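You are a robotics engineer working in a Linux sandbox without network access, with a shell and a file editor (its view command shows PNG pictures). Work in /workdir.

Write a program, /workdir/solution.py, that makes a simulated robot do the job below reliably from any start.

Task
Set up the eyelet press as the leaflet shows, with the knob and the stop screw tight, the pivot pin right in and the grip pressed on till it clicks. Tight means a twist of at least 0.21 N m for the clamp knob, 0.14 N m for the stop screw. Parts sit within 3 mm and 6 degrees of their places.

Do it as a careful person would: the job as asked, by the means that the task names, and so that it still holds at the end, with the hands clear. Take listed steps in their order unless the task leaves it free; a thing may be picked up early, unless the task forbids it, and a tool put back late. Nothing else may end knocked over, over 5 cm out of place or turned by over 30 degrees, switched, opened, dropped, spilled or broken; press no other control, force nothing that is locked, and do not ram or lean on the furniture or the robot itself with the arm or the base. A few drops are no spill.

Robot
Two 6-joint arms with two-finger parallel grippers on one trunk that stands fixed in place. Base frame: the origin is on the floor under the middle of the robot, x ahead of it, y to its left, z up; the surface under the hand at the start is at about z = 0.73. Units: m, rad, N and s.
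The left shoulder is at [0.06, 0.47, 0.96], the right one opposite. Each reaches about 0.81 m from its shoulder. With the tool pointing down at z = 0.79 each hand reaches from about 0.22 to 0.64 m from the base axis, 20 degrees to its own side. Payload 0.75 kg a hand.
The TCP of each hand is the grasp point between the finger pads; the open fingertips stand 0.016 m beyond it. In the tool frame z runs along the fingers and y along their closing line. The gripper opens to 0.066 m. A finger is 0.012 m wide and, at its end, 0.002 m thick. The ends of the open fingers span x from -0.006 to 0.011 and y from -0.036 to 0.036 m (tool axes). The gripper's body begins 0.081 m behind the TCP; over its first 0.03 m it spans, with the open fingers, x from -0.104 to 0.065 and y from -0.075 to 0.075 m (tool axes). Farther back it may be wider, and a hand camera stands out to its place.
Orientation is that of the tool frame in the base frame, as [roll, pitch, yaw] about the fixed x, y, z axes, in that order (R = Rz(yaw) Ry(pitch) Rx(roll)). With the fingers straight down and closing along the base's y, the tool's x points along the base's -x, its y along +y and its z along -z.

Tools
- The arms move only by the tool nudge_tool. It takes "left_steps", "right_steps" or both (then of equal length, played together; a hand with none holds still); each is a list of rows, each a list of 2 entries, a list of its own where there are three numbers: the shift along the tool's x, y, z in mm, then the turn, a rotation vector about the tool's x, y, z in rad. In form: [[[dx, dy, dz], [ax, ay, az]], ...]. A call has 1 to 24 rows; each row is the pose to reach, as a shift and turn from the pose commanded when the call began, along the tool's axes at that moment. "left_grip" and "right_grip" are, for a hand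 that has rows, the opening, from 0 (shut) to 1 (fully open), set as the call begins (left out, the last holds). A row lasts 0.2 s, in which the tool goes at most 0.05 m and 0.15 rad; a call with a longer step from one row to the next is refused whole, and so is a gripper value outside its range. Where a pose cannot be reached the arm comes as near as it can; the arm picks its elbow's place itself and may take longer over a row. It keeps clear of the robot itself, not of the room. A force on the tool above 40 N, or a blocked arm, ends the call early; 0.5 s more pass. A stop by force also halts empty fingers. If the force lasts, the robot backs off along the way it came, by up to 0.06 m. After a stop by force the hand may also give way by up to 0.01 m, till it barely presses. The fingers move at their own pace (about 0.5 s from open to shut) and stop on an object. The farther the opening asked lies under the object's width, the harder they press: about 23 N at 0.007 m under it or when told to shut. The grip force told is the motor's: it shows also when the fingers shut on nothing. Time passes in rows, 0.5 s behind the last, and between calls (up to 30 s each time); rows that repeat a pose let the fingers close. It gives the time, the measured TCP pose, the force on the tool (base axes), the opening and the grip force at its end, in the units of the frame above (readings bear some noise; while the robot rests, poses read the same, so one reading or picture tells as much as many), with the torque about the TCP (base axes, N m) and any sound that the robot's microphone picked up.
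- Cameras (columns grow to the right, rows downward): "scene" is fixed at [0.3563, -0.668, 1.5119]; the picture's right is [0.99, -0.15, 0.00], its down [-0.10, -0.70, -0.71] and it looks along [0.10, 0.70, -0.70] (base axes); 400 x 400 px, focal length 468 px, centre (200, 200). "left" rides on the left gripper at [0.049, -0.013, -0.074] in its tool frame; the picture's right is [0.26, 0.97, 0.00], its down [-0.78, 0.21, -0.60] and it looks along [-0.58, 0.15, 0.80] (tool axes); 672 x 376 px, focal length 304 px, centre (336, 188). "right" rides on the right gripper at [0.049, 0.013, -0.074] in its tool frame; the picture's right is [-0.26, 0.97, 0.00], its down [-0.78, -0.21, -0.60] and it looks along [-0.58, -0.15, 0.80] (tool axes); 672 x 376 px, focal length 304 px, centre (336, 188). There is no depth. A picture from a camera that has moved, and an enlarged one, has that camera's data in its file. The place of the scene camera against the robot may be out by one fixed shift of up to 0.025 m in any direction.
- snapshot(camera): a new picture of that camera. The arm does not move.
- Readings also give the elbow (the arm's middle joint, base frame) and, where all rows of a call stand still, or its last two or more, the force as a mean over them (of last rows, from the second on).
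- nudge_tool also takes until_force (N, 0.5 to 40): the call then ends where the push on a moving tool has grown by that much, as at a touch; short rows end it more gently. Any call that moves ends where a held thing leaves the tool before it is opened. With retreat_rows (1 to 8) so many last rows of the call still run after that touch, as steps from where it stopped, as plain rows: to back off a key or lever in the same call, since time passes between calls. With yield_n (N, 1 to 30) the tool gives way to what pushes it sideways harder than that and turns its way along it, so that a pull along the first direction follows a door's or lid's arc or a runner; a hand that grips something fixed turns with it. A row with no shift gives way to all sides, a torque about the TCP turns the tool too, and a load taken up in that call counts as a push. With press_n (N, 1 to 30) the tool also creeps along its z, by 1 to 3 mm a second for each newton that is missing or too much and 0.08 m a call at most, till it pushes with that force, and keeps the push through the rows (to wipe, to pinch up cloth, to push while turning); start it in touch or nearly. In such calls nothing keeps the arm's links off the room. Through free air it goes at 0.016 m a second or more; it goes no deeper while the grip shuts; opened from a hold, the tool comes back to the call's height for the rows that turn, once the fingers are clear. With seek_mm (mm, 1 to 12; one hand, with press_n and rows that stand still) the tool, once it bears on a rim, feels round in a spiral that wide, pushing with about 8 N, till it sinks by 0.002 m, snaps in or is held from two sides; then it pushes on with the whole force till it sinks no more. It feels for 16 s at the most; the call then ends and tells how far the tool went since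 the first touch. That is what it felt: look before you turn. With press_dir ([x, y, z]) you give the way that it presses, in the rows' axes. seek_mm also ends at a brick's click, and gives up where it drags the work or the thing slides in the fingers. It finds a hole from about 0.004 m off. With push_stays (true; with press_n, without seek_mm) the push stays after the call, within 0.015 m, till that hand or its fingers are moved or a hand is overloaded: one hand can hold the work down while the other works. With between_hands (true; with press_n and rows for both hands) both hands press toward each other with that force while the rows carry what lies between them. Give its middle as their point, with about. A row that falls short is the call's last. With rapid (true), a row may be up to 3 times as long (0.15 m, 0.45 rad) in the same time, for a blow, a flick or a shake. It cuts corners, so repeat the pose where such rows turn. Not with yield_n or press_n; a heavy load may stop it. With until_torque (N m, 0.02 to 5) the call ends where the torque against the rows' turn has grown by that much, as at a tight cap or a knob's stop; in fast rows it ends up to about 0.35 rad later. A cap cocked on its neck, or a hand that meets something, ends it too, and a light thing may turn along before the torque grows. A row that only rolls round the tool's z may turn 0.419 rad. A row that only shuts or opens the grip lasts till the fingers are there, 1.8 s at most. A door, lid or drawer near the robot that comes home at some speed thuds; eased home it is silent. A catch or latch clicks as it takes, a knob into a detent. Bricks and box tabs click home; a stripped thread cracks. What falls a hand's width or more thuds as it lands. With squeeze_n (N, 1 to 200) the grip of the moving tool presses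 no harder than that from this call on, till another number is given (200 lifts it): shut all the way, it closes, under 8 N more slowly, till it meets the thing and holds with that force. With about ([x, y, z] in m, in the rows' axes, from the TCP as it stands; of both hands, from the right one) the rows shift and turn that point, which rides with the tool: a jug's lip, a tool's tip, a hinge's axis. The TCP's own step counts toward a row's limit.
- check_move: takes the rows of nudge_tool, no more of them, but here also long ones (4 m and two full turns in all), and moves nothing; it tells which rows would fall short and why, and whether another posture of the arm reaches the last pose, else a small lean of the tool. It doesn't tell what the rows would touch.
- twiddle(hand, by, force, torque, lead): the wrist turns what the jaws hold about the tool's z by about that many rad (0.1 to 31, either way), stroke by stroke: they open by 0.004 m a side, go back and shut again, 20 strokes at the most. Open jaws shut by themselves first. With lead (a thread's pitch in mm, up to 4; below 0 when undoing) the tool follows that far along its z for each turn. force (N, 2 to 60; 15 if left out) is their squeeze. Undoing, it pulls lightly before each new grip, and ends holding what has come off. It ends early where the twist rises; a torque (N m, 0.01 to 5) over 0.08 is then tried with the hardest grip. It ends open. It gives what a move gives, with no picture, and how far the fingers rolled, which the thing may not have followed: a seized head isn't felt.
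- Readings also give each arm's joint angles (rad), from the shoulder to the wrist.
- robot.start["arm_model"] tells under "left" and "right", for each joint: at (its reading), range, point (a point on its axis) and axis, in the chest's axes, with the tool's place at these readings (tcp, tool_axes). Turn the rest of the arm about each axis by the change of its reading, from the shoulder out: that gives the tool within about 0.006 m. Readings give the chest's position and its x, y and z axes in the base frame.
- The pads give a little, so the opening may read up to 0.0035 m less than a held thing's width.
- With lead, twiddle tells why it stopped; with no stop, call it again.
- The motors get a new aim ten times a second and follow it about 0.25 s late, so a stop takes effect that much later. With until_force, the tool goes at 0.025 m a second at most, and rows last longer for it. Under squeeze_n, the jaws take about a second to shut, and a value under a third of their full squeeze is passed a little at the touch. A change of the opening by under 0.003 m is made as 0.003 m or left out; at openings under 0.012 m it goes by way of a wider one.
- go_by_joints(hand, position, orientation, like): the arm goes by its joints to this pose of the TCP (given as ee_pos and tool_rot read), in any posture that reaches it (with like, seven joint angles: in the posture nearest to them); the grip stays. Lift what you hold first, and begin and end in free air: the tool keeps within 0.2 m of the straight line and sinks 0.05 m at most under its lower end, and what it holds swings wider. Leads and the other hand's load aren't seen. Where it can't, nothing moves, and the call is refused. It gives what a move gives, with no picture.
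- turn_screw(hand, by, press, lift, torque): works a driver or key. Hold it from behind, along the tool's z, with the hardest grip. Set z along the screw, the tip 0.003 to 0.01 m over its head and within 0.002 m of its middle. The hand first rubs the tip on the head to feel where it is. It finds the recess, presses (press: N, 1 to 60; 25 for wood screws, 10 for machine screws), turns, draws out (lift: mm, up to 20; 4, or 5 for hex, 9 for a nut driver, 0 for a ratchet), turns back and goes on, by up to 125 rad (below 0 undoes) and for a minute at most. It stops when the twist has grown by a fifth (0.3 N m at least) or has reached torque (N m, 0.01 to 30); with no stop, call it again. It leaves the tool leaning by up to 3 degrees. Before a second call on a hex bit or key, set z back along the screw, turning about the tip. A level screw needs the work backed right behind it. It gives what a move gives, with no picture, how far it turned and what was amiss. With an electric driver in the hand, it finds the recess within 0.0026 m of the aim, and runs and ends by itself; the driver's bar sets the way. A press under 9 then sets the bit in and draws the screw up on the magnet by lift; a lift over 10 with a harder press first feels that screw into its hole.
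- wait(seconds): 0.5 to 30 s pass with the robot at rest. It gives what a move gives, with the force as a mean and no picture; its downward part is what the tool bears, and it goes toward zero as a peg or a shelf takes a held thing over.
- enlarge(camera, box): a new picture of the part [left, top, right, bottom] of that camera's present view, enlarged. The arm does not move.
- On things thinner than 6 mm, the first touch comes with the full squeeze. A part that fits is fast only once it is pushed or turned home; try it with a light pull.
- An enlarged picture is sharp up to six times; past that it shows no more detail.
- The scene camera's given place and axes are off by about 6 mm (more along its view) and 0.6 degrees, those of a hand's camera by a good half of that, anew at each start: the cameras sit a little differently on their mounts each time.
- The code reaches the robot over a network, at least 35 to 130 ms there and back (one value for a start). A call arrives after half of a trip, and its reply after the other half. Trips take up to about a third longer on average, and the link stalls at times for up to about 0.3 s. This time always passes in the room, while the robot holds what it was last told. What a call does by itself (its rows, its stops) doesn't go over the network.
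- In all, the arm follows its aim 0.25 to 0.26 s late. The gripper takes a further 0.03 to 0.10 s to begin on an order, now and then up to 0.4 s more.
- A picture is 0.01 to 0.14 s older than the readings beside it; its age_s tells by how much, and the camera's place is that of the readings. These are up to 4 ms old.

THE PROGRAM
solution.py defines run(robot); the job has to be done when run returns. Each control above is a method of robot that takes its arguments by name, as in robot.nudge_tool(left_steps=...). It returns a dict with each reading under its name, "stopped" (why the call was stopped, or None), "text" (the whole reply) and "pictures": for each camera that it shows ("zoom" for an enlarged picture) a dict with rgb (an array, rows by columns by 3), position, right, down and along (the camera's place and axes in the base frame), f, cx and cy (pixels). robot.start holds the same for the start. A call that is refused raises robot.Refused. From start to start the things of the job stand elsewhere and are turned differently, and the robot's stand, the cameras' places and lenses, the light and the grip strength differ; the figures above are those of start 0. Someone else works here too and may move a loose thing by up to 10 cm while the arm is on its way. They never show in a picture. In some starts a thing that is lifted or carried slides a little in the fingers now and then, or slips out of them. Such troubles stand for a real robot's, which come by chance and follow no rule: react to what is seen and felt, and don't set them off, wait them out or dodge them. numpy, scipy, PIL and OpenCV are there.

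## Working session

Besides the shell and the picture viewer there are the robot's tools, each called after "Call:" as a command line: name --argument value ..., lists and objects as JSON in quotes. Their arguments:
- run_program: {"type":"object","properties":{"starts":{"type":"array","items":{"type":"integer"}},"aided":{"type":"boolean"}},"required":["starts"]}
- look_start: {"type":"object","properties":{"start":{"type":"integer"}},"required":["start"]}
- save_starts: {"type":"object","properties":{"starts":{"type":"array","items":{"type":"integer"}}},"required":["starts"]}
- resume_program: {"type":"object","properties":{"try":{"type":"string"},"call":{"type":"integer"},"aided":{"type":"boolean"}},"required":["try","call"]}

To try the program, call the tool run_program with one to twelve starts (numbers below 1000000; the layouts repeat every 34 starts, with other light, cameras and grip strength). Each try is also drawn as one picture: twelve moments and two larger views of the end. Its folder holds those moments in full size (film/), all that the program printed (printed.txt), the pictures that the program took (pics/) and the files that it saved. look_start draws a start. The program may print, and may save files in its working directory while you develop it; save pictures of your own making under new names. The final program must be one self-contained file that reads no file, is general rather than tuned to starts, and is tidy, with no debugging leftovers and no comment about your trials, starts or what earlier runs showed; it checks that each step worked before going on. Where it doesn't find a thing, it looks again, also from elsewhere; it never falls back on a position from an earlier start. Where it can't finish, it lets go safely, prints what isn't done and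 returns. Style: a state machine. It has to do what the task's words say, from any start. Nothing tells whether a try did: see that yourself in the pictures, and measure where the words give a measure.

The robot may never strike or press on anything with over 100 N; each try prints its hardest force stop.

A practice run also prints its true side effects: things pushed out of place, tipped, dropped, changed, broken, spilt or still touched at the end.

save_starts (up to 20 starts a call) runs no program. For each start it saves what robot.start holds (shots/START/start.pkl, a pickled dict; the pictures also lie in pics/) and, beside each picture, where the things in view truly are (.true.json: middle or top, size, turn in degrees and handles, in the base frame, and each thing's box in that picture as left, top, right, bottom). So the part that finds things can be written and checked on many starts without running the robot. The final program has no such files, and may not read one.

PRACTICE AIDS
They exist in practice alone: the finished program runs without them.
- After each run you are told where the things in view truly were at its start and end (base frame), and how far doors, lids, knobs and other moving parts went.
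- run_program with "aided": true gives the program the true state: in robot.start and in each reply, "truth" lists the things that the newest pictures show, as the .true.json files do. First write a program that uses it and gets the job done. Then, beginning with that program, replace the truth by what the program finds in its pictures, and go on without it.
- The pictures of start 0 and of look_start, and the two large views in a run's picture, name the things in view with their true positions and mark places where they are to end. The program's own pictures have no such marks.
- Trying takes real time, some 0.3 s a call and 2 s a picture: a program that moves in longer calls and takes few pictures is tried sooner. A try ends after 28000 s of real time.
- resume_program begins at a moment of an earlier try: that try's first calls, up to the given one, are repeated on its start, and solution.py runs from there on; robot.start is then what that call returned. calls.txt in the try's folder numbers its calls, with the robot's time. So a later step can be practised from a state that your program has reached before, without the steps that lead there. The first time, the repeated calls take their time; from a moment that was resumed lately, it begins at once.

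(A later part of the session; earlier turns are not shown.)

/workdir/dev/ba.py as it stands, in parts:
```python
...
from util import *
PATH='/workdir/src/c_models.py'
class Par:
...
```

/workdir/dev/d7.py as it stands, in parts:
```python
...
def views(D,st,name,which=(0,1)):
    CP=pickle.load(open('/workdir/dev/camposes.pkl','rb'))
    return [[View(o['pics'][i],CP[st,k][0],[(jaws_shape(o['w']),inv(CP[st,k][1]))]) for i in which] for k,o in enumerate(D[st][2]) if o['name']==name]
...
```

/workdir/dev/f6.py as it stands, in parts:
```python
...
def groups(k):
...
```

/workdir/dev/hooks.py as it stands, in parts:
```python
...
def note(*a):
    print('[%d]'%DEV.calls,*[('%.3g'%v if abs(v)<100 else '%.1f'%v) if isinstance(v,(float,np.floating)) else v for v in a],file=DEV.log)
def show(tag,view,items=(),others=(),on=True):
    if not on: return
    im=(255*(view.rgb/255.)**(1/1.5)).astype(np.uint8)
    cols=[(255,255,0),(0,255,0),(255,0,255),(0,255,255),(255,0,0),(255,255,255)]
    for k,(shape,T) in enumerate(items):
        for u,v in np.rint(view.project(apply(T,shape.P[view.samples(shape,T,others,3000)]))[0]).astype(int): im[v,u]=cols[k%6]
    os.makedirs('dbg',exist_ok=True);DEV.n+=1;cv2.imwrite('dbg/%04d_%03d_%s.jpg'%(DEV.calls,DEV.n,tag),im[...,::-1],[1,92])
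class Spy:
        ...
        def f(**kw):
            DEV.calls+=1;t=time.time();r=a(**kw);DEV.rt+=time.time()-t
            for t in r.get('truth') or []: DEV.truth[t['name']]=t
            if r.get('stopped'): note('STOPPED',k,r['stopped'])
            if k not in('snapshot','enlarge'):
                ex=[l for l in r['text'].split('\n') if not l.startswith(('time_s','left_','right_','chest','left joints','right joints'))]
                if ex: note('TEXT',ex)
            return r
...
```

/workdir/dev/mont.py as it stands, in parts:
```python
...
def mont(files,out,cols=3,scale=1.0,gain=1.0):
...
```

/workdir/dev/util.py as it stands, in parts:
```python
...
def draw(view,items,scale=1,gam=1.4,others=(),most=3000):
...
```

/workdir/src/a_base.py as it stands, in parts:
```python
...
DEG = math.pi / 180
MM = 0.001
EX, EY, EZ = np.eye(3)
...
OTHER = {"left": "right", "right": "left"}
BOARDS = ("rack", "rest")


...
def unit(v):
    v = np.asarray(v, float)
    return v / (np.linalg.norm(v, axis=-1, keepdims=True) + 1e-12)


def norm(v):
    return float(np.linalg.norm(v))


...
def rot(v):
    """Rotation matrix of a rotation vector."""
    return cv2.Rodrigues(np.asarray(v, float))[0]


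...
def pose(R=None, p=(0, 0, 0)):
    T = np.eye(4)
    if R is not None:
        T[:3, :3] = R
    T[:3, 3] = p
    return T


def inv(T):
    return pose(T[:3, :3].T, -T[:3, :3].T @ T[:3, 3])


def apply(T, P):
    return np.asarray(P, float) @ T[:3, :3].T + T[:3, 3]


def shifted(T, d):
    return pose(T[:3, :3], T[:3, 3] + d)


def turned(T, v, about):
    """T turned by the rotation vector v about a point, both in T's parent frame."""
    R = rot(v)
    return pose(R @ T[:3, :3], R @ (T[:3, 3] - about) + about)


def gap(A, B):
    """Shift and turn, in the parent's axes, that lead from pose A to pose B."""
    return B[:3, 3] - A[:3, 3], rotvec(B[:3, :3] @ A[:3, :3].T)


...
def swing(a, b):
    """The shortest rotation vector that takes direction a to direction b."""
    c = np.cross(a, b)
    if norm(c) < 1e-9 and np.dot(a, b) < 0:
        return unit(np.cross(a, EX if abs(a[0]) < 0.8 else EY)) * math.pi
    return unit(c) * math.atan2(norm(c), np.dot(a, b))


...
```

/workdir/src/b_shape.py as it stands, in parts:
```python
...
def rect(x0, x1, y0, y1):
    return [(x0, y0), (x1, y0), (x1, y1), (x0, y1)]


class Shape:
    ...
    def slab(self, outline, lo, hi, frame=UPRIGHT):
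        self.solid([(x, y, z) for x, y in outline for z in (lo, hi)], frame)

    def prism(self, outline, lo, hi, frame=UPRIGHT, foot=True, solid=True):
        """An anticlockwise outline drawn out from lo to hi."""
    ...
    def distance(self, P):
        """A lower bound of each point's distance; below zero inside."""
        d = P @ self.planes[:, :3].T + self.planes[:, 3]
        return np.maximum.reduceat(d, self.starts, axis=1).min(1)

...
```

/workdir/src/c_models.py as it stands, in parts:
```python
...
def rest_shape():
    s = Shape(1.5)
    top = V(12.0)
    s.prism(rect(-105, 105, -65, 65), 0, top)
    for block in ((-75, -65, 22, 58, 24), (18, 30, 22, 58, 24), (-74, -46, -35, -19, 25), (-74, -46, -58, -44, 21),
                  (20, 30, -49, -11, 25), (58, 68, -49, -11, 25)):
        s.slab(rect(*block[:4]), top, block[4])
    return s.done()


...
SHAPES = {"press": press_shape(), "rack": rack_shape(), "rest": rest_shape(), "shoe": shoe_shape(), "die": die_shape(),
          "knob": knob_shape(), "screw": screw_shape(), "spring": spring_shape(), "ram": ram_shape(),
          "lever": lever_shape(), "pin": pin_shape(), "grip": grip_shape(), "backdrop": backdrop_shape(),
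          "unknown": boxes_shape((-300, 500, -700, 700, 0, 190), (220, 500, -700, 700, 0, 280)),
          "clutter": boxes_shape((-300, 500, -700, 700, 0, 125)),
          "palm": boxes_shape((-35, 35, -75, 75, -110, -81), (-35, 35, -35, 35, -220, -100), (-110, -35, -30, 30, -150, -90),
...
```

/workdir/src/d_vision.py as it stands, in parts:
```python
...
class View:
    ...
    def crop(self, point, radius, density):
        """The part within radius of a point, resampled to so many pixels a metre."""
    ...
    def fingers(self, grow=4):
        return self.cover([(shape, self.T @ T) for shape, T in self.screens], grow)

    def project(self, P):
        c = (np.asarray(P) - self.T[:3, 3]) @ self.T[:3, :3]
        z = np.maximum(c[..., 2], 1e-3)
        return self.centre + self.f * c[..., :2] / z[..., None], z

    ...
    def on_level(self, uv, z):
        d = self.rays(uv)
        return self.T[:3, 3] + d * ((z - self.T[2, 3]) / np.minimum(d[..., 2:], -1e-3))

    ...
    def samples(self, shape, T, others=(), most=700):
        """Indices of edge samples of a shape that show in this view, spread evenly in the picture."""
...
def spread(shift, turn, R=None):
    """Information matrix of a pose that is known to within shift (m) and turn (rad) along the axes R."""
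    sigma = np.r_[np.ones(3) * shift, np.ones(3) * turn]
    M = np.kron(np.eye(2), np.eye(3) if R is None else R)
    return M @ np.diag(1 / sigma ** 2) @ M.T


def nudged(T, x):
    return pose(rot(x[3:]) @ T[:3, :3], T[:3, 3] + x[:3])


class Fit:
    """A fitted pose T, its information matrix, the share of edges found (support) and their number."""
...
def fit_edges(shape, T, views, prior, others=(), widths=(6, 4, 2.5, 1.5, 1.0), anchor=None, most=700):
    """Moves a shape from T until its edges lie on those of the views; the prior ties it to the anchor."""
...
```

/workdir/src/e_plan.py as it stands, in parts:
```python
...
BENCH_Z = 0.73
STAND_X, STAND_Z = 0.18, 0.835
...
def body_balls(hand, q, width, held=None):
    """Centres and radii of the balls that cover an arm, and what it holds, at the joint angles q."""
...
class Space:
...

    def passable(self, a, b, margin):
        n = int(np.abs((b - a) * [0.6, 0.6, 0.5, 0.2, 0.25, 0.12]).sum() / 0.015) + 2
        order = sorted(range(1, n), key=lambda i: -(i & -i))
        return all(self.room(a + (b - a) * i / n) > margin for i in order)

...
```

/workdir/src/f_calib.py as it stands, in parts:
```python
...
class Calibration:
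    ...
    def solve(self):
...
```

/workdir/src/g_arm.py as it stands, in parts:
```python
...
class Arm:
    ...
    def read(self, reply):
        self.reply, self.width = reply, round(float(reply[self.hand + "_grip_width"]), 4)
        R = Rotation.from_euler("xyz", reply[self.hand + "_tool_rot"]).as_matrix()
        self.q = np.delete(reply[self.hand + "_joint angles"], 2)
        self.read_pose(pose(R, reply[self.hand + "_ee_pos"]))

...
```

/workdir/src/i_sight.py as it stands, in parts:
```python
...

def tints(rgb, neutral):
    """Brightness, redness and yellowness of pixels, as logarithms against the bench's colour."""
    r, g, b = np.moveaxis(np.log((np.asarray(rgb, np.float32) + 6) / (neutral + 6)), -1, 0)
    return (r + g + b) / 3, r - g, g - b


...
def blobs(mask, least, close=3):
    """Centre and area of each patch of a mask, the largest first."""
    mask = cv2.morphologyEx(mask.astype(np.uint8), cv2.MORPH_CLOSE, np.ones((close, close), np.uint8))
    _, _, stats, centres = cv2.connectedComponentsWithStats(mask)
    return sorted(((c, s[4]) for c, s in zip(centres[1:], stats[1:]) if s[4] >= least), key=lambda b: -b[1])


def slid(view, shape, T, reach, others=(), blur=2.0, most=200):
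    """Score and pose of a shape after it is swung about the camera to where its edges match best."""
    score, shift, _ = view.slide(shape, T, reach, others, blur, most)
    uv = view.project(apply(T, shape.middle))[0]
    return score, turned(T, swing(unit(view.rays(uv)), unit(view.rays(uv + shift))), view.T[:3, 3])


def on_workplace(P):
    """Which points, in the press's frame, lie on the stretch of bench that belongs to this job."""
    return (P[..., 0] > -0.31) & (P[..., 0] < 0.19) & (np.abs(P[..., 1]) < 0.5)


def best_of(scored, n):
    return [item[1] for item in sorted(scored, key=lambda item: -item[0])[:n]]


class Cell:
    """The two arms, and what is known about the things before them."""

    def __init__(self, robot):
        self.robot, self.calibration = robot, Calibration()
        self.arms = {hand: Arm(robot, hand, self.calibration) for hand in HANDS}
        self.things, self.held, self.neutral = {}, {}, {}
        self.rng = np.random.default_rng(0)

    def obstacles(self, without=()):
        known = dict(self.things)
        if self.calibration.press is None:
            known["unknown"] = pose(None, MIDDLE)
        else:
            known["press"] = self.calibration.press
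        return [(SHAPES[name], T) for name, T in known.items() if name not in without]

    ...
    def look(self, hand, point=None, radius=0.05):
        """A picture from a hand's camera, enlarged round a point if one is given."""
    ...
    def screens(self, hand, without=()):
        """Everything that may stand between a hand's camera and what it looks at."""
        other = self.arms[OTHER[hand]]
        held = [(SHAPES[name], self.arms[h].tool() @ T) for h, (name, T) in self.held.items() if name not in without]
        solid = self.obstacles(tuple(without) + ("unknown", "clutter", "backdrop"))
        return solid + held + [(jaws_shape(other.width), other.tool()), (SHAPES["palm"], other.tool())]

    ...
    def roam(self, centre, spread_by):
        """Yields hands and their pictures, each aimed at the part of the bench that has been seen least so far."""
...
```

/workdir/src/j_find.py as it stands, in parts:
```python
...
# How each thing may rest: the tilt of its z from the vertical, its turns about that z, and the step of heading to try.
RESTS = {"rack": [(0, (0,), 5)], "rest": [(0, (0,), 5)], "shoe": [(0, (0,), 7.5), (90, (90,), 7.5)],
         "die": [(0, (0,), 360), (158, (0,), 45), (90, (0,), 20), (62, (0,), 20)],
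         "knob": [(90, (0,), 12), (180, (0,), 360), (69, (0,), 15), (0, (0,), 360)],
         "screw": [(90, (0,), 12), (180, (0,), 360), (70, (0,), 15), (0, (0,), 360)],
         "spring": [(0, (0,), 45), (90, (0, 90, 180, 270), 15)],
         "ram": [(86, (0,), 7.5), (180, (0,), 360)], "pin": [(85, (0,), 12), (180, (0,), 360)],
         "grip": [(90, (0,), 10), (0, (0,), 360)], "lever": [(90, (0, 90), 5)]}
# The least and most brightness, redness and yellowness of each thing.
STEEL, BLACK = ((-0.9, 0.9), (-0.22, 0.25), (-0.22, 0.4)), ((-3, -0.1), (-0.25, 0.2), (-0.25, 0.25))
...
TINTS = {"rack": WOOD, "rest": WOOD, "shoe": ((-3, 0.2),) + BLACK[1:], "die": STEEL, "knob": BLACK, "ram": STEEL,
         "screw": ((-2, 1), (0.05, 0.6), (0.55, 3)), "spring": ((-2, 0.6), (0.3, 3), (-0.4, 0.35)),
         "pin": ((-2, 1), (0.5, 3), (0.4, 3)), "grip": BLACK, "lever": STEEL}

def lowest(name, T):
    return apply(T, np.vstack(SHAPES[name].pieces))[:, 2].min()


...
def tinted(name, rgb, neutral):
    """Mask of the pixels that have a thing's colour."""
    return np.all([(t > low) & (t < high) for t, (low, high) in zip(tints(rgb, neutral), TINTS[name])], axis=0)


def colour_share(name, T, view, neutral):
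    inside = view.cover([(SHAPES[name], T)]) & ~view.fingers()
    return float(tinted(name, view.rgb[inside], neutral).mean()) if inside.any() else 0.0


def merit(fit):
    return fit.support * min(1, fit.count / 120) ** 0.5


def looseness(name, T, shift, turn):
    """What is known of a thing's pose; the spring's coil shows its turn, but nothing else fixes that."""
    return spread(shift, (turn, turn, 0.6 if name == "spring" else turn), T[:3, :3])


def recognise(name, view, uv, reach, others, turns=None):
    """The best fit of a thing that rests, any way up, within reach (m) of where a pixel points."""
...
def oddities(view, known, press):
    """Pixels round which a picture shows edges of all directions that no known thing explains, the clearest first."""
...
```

```bash
cd /workdir
git init -q 2>/dev/null; mv src/j_find.py src/h_find.py
python3 - <<'E'
p='/workdir/src/i_sight.py';s=open(p).read()
a=s.index('def tints(');b=s.index('class Cell:')
helpers=s[a:b];s=s[:a]+s[b:]
open(p,'w').write(s)
p='/workdir/src/h_find.py';s=open(p).read()
s=s.replace('def lowest(',helpers+'def lowest(')
s+='''

def loosened(info, shift, turn):
    """What is left of the knowledge of a pose when so much doubt is added."""
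    return np.linalg.inv(np.linalg.inv(info + spread(0.1, 1.0)) + np.linalg.inv(spread(shift, turn)))


def fused(new, old):
    """Two fits of one thing made into one, or the new one alone where they disagree."""
    difference = np.concatenate(gap(new.T, old.T))
    step = np.linalg.solve(new.info + old.info, old.info @ difference)
    if step @ new.info @ difference > 60:
        return new
    return Fit(nudged(new.T, step), new.info + old.info, new.support, new.count)
'''
open(p,'w').write(s)
p='/workdir/src/e_plan.py';s=open(p).read()
s=s.replace('''    def passable(self''','''    def crowding(self, q, width):
        """A cost that grows as the arm nears other things; infinite where it would touch one."""
        P, r = body_balls(self.hand, q, width)
        gaps = [P[:, 2] - r - BENCH_Z, np.maximum(P[:, 0] - STAND_X, P[:, 2] - STAND_Z) - r - 0.005]
        if min(g.min() for g in gaps) < 0.001:
            return math.inf
        for shape, back, middle in self.obstacles:
            near = np.linalg.norm(P - middle, axis=1) - r < shape.radius + 0.012
            if near.any():
                gaps.append(np.ones(len(P)))
                gaps[-1][near] = shape.distance(apply(back, P[near])) - r[near]
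        if self.rival is not None:
            gaps.append((cdist(P, self.rival[0]) - self.rival[1]).min(1) - r - 0.008)
        gaps = np.array(gaps)
        gaps = np.r_[gaps[:, r < 0.005].min(1), gaps[:, r >= 0.005].min(1) / 2]
        return np.exp(-gaps / 0.0025).sum() * 4 if gaps.min() > 0.001 else math.inf

    def passable(self''')
open(p,'w').write(s)
E
cat >> src/i_sight.py <<'E'

    def record(self, name, fit):
        """Keeps a sight of a resting thing, joined with the last one and set down on what it lies on."""
        fit = Fit(fit.T, loosened(fit.info, 0.0003, 0.004), fit.support, fit.count)
        if name in self.things and name in self.certainty:
            fit = fused(fit, Fit(self.things[name], loosened(self.certainty[name], 0.001, 0.008)))
        T, centre = fit.T, middle(name, fit.T)
        for axis in T[:3, :3].T[::-1][:3 if name in ("shoe", "lever") + BOARDS else 1]:
            square = EZ * np.sign(axis[2]) if abs(axis[2]) > 0.7 else unit(axis * (1, 1, 0))
            turn = swing(axis, square)
            if norm(turn) < (8 * DEG if abs(axis[2]) > 0.7 and name in TURNED else 2 * DEG):
                T = turned(T, turn, centre)
                if abs(axis[2]) > 0.7:
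                    break
        levels = [BENCH_Z]
        for other, P in dict(self.things, press=self.calibration.press).items():
            if other in TOPS and other != name and SHAPES[other].distance(apply(inv(P), [[*centre[:2], P[2, 3] + 0.004]]))[0] < 0.002:
                levels.append(P[2, 3] + TOPS[other])
        fall = min((level - lowest(name, T) for level in levels), key=abs)
        cover = np.linalg.inv(fit.info)
        if abs(fall) < 0.002 + min(2 * math.sqrt(cover[2, 2]), 0.004) or name in BOARDS:
            T = shifted(T, cover[:3, 2] / (cover[2, 2] + 0.0002 ** 2) * fall)
        note("record", name, merit(fit), middle(name, T) / MM, T[:3, 2], fall / MM)
        self.things[name], self.certainty[name] = T, fit.info

    def credible(self, hand, name, fit, view, least=0.52):
        """Whether a fit has the edges and the colour of a thing, and lies where a thing can lie."""
        centre = middle(name, fit.T)
        share = colour_share(name, fit.T, view, self.neutral[hand])
        clash = any(shape.distance(apply(inv(T), [centre]))[0] < 0 for shape, T in self.obstacles((name, "clutter", "backdrop") + BOARDS))
        note("try", name, merit(fit), fit.count, share, clash, centre / MM, (lowest(name, fit.T) - BENCH_Z) / MM)
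        return (merit(fit) > least and share > (0.2 if name in ("pin", "die") else 0.4) and (name in BOARDS or not clash)
                and -0.016 < lowest(name, fit.T) - BENCH_Z < 0.05)

    def scan(self, hand, view, names):
        """Searches a picture for things, and enlarges whatever might be one of them."""
        press, neutral = self.calibration.press, self.neutral[hand]
        soft, free = cv2.blur(view.rgb, (3, 3)), ~view.fingers()
        for name in sorted(names, key=list(RESTS).index):
            shape, others = SHAPES[name], self.screens(hand)
            area = (shape.radius * view.f / (view.T[2, 3] - BENCH_Z)) ** 2
            leads = [] if name in BOARDS else list(oddities(view, others, press)[:5 if TINTS[name] in (STEEL, TINTS["shoe"]) else 0])
            if TINTS[name] is not STEEL:
                mask = tinted("knob" if name == "shoe" else name, soft, neutral) & free & ~view.cover(self.screens(hand, BOARDS + ("press",) * (TINTS[name] is not BLACK)), 1)
                leads = [uv for uv, size in blobs(mask, area * (0.5 if name in BOARDS else 0.12), 5) if size < 6 * area][:6] + leads
            for uv in leads:
                spot = view.on_level(uv, BENCH_Z + 0.015)
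                if not on_workplace(apply(inv(press), spot)) or norm(spot - view.T[:3, 3]) > 0.55:
                    continue
                if shape.radius > 0.03:
                    fit = recognise(name, view, uv, min(shape.radius, 0.09), others)
                    if merit(fit) < 0.4:
                        continue
                    close = view if name in BOARDS else self.look(hand, middle(name, fit.T), shape.radius * 1.2)
                    fit = fit_edges(shape, fit.T, [close], looseness(name, fit.T, 0.006, 0.03), others, (5, 3, 2, 1.3))
                else:
                    close = self.look(hand, spot, 0.042)
                    fit = recognise(name, close, close.project(spot)[0], 0.02, others)
                good = self.credible(hand, name, fit, close) and (name not in BOARDS or fit.count > 170)
                show(name + ("_yes" if good else "_no"), close, [(shape, fit.T)], others)
                if good:
                    self.record(name, fit)
                    for part, (board, T) in STOWED.items():
                        if board == name:
                            self.things.setdefault(part, self.things[name] @ T)
                    break

    def survey(self, names, centre, spread_by, views=14):
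        """Looks about the bench, first round a centre, until the things are found."""
        pictures = itertools.islice(self.roam(centre, spread_by), views)
        while missing := [name for name in names if name not in self.things]:
            hand, view = next(pictures, (None, None))
            if view is None:
                break
            show("survey", view)
            self.scan(hand, view, missing)
        return missing

    def sharpen(self, hand, name):
        """Looks closely at a resting thing; tells whether it is still about where it was."""
        shape, T, others = SHAPES[name], self.things[name], self.screens(hand, [name])
        view = self.look(hand, middle(name, T), shape.radius + 0.018)
        rough = view.crop(middle(name, T), shape.radius + 0.02, 2200)
        starts = [T @ pose(rot(EZ * a * DEG)) for a in ((0, 90, 180, 270) if name == "spring" else (0,))]
        fits = []
        for start in starts + [slid(rough, shape, S, 18, others)[1] for S in starts]:
            start = fit_edges(shape, start, [rough], looseness(name, start, 0.003, 0.05), others, (4, 3, 2), most=300).T
            fits.append(fit_edges(shape, start, [view], looseness(name, start, 0.003, 0.05), others, (3, 2, 1.3)))
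        fit = max(fits, key=lambda f: merit(f) - 5 * norm(middle(name, f.T) - middle(name, T)))
        if merit(fit) < 0.62 and not (name in STOWED and merit(fit) > 0.45):
            again = recognise(name, view, view.project(middle(name, T))[0], 0.02, others)
            if merit(again) > merit(fit) + 0.07 and self.credible(hand, name, again, view):
                fit = again
        show("sharp_" + name, view, [(shape, fit.T)], others)
        if merit(fit) > 0.42:
            self.record(name, fit)
        return merit(fit) > 0.42

    def inspect(self, hand, view=None):
        """Measures how a part sits in the fingers; tells whether it was made out there."""
        arm, (name, held) = self.arms[hand], self.held[hand]
        shape = SHAPES[name]
        view = view or self.look(hand, middle(name, arm.tool() @ held), shape.radius + 0.014)
        tool, others = arm.tool(), self.screens(hand, [name])

        def refit(T, widths):
            lever = np.eye(6)
            lever[:3, 3:] = np.cross(np.eye(3), apply(tool, PINCH) - T[:3, 3]).T
            prior = spread((0.003, 0.0006, 0.003), (0.03, 0.2, 0.03), tool[:3, :3])
            if name == "spring":
                spin = np.r_[0, 0, 0, T[:3, 2]]
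                prior = np.linalg.inv(np.linalg.inv(prior) + 0.4 * np.outer(spin, spin))
            return fit_edges(shape, T, [view], lever.T @ prior @ lever, others, widths, most=400)

        T = tool @ held
        fit = max((refit(T, widths) for widths in ((12, 7, 4, 2.5, 2), (4, 2.5, 2))), key=merit)
        if merit(fit) < 0.6:
            rough = view.crop(apply(tool, PINCH), 2 * shape.radius + 0.01, 2500)
            starts = [turned(T, tool[:3, 1] * a * DEG, apply(tool, PINCH)) for a in range(-90, 91, 5)]
            starts = best_of([slid(rough, shape, S, 20, others) for S in starts], 5)
            again = max((refit(S, (7, 4, 2.5, 2)) for S in starts), key=merit)
            fit = again if merit(again) > merit(fit) + 0.03 else fit
        now = inv(tool) @ fit.T
        note("inspect", name, merit(fit), fit.count, (middle(name, now) - middle(name, held)) / MM, swing(held[:3, 2], now[:3, 2]) / DEG, arm.width / MM)
        show("held_" + name, view, [(shape, fit.T)], others)
        if merit(fit) > 0.35:
            self.held[hand], self.certainty[name] = (name, now), fit.info
        return merit(fit) > 0.35
E
sed -i 's/self.things, self.held, self.neutral = {}, {}, {}/self.things, self.certainty, self.held, self.neutral = {}, {}, {}, {}/' src/i_sight.py
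python3 - <<'E'
p='/workdir/src/h_find.py';s=open(p).read()
a=s.index('RESTS = {');b=s.index('# The least and most')
s=s[:a]+'''RESTS = {"rack": [(0, (0,), 5)], "rest": [(0, (0,), 5)], "spring": [(0, (0,), 45), (90, (0, 90, 180, 270), 15)],
         "screw": [(90, (0,), 12), (180, (0,), 360), (70, (0,), 15)], "shoe": [(0, (0,), 7.5)],
         "knob": [(90, (0,), 12), (180, (0,), 360), (69, (0,), 15)], "pin": [(85, (0,), 12), (180, (0,), 360)],
         "grip": [(90, (0,), 10), (0, (0,), 360)], "ram": [(86, (0,), 7.5), (180, (0,), 360)], "lever": [(90, (0, 90), 5)],
         "die": [(0, (0,), 360), (157, (0,), 45), (90, (0,), 20), (62, (0,), 20)]}
TOPS = {"rack": 0.012, "rest": 0.012, "shoe": 0.01, "press": 0.014}
LEVEL = np.array([[0, 0, 1.0], [0, -1, 0], [1, 0, 0]])
STOWED = {"ram": ("rack", pose(None, (-0.028, 0.0625, 0.012))), "lever": ("rest", pose(LEVEL, (-0.086, 0.04, 0.032))),
          "pin": ("rest", pose(rot(-EZ * 90 * DEG) @ LEVEL, (-0.06, -0.01, 0.025))),
          "grip": ("rest", pose(LEVEL, (0.013, -0.03, 0.029)))}
'''+s[b:]
open(p,'w').write(s)
p='/workdir/src/c_models.py';s=open(p).read()
s=s.replace('''        s.slab(rect(*block[:4]), top, block[4])
''','''        s.prism(rect(*block[:4]), top, block[4])
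''')
open(p,'w').write(s)
p='/workdir/src/a_base.py';s=open(p).read()
s=s.replace('BOARDS = ("rack", "rest")','BOARDS = ("rack", "rest")\nTURNED = ("die", "knob", "screw", "spring", "ram", "pin", "grip")')
open(p,'w').write(s)
E
cat > dev/v15.py <<'E'
from f6 import *
G=groups('rest');c=[]
for st,T in {g['st']:g['anchor'] for g in G}.items():
  for n in ('press lever','lever rest','pivot pin','lever grip'):
    for vv in views(D,st,n): c.append((len(vv[0].samples(SHAPES['rest'],T,most=5000)),vv[0],T))
c.sort(key=lambda x:-x[0])
mont([draw(v,[(SHAPES['rest'],fit_edges(SHAPES['rest'],T,[v],spread(.002,.01)).T)],1.6)[:420,200:860] for _,v,T in c[:4]],'pics/m.png',2)
E
rm pics/m*.png; python3 dev/v15.py
```

```text
(no output)
```

View /workdir/pics/m.png

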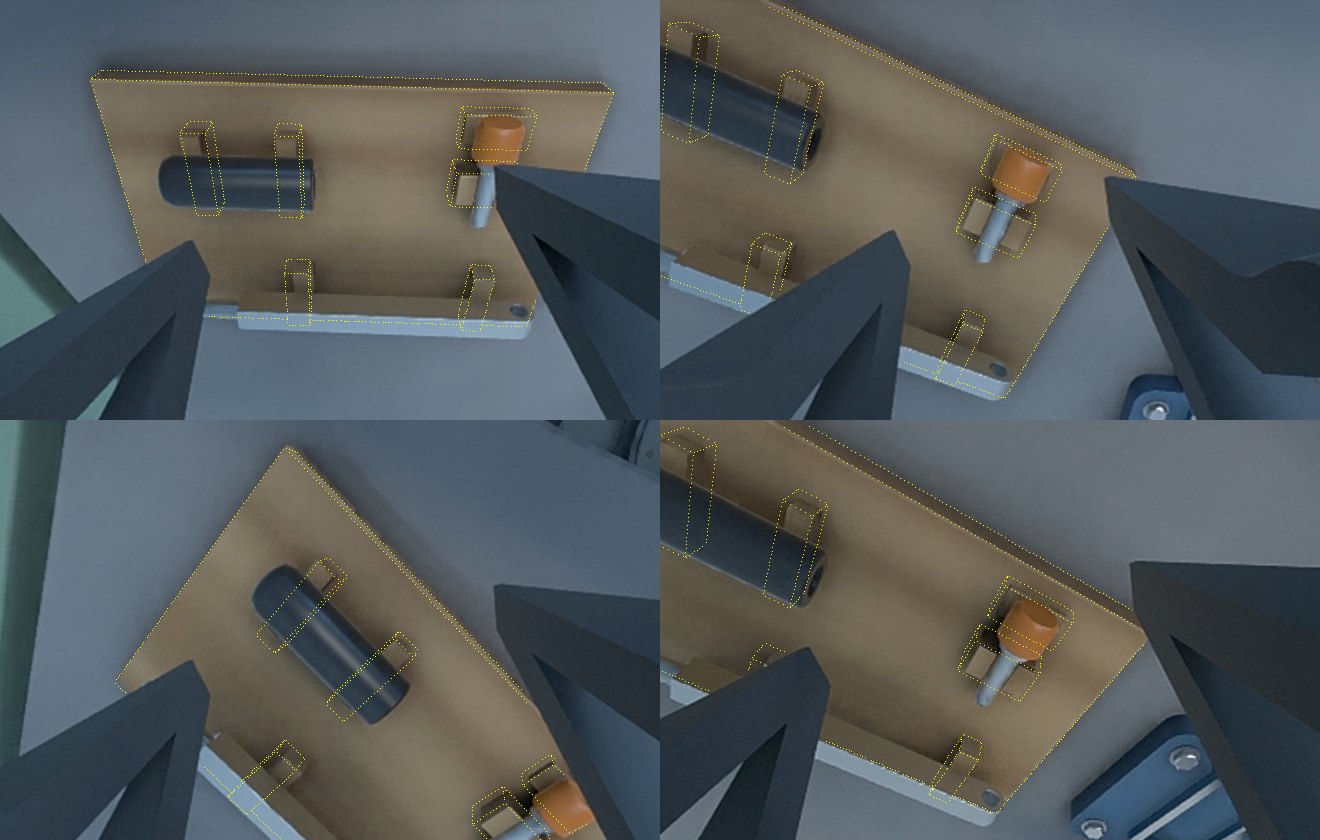

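```bash
cd /workdir && wc -l src/*.py dev/*.py && ls runs | tail -20
```

```text
   144 src/a_base.py
   117 src/b_shape.py
   233 src/c_models.py
   211 src/d_vision.py
   123 src/e_plan.py
    88 src/f_calib.py
   159 src/g_arm.py
   143 src/h_find.py
   325 src/i_sight.py
    43 dev/ba.py
     6 dev/d10.py
    15 dev/d7.py
    18 dev/f1.py
    38 dev/f10.py
    22 dev/f2.py
    31 dev/f3.py
     8 dev/f4.py
    15 dev/f5.py
    36 dev/f6.py
     9 dev/f7.py
    15 dev/f8.py
    13 dev/f9.py
    40 dev/hooks.py
    24 dev/k0.py
    29 dev/k1.py
    33 dev/k2.py
    17 dev/k3.py
     6 dev/k4.py
    17 dev/lay.py
    16 dev/mont.py
    30 dev/t1.py
    33 dev/t2.py
    28 dev/t3.py
    57 dev/t4.py
    27 dev/t5.py
    13 dev/t6.py
    49 dev/tri.py
    32 dev/util.py
     9 dev/v10.py
    17 dev/v11.py
    12 dev/v12.py
     4 dev/v13.py
    10 dev/v14.py
     7 dev/v15.py
    10 dev/v5.py
    11 dev/v6.py
     9 dev/v7.py
     9 dev/v8.py
    13 dev/v9.py
  2374 total
006_start17
007_start10
007_start14
007_start3
007_start9
008_start3
008_start9
009_start3
009_start9
010_start0
011_start11
011_start12
011_start15
011_start19
011_start2
011_start4
011_start5
011_start6
011_start7
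011_start8
```

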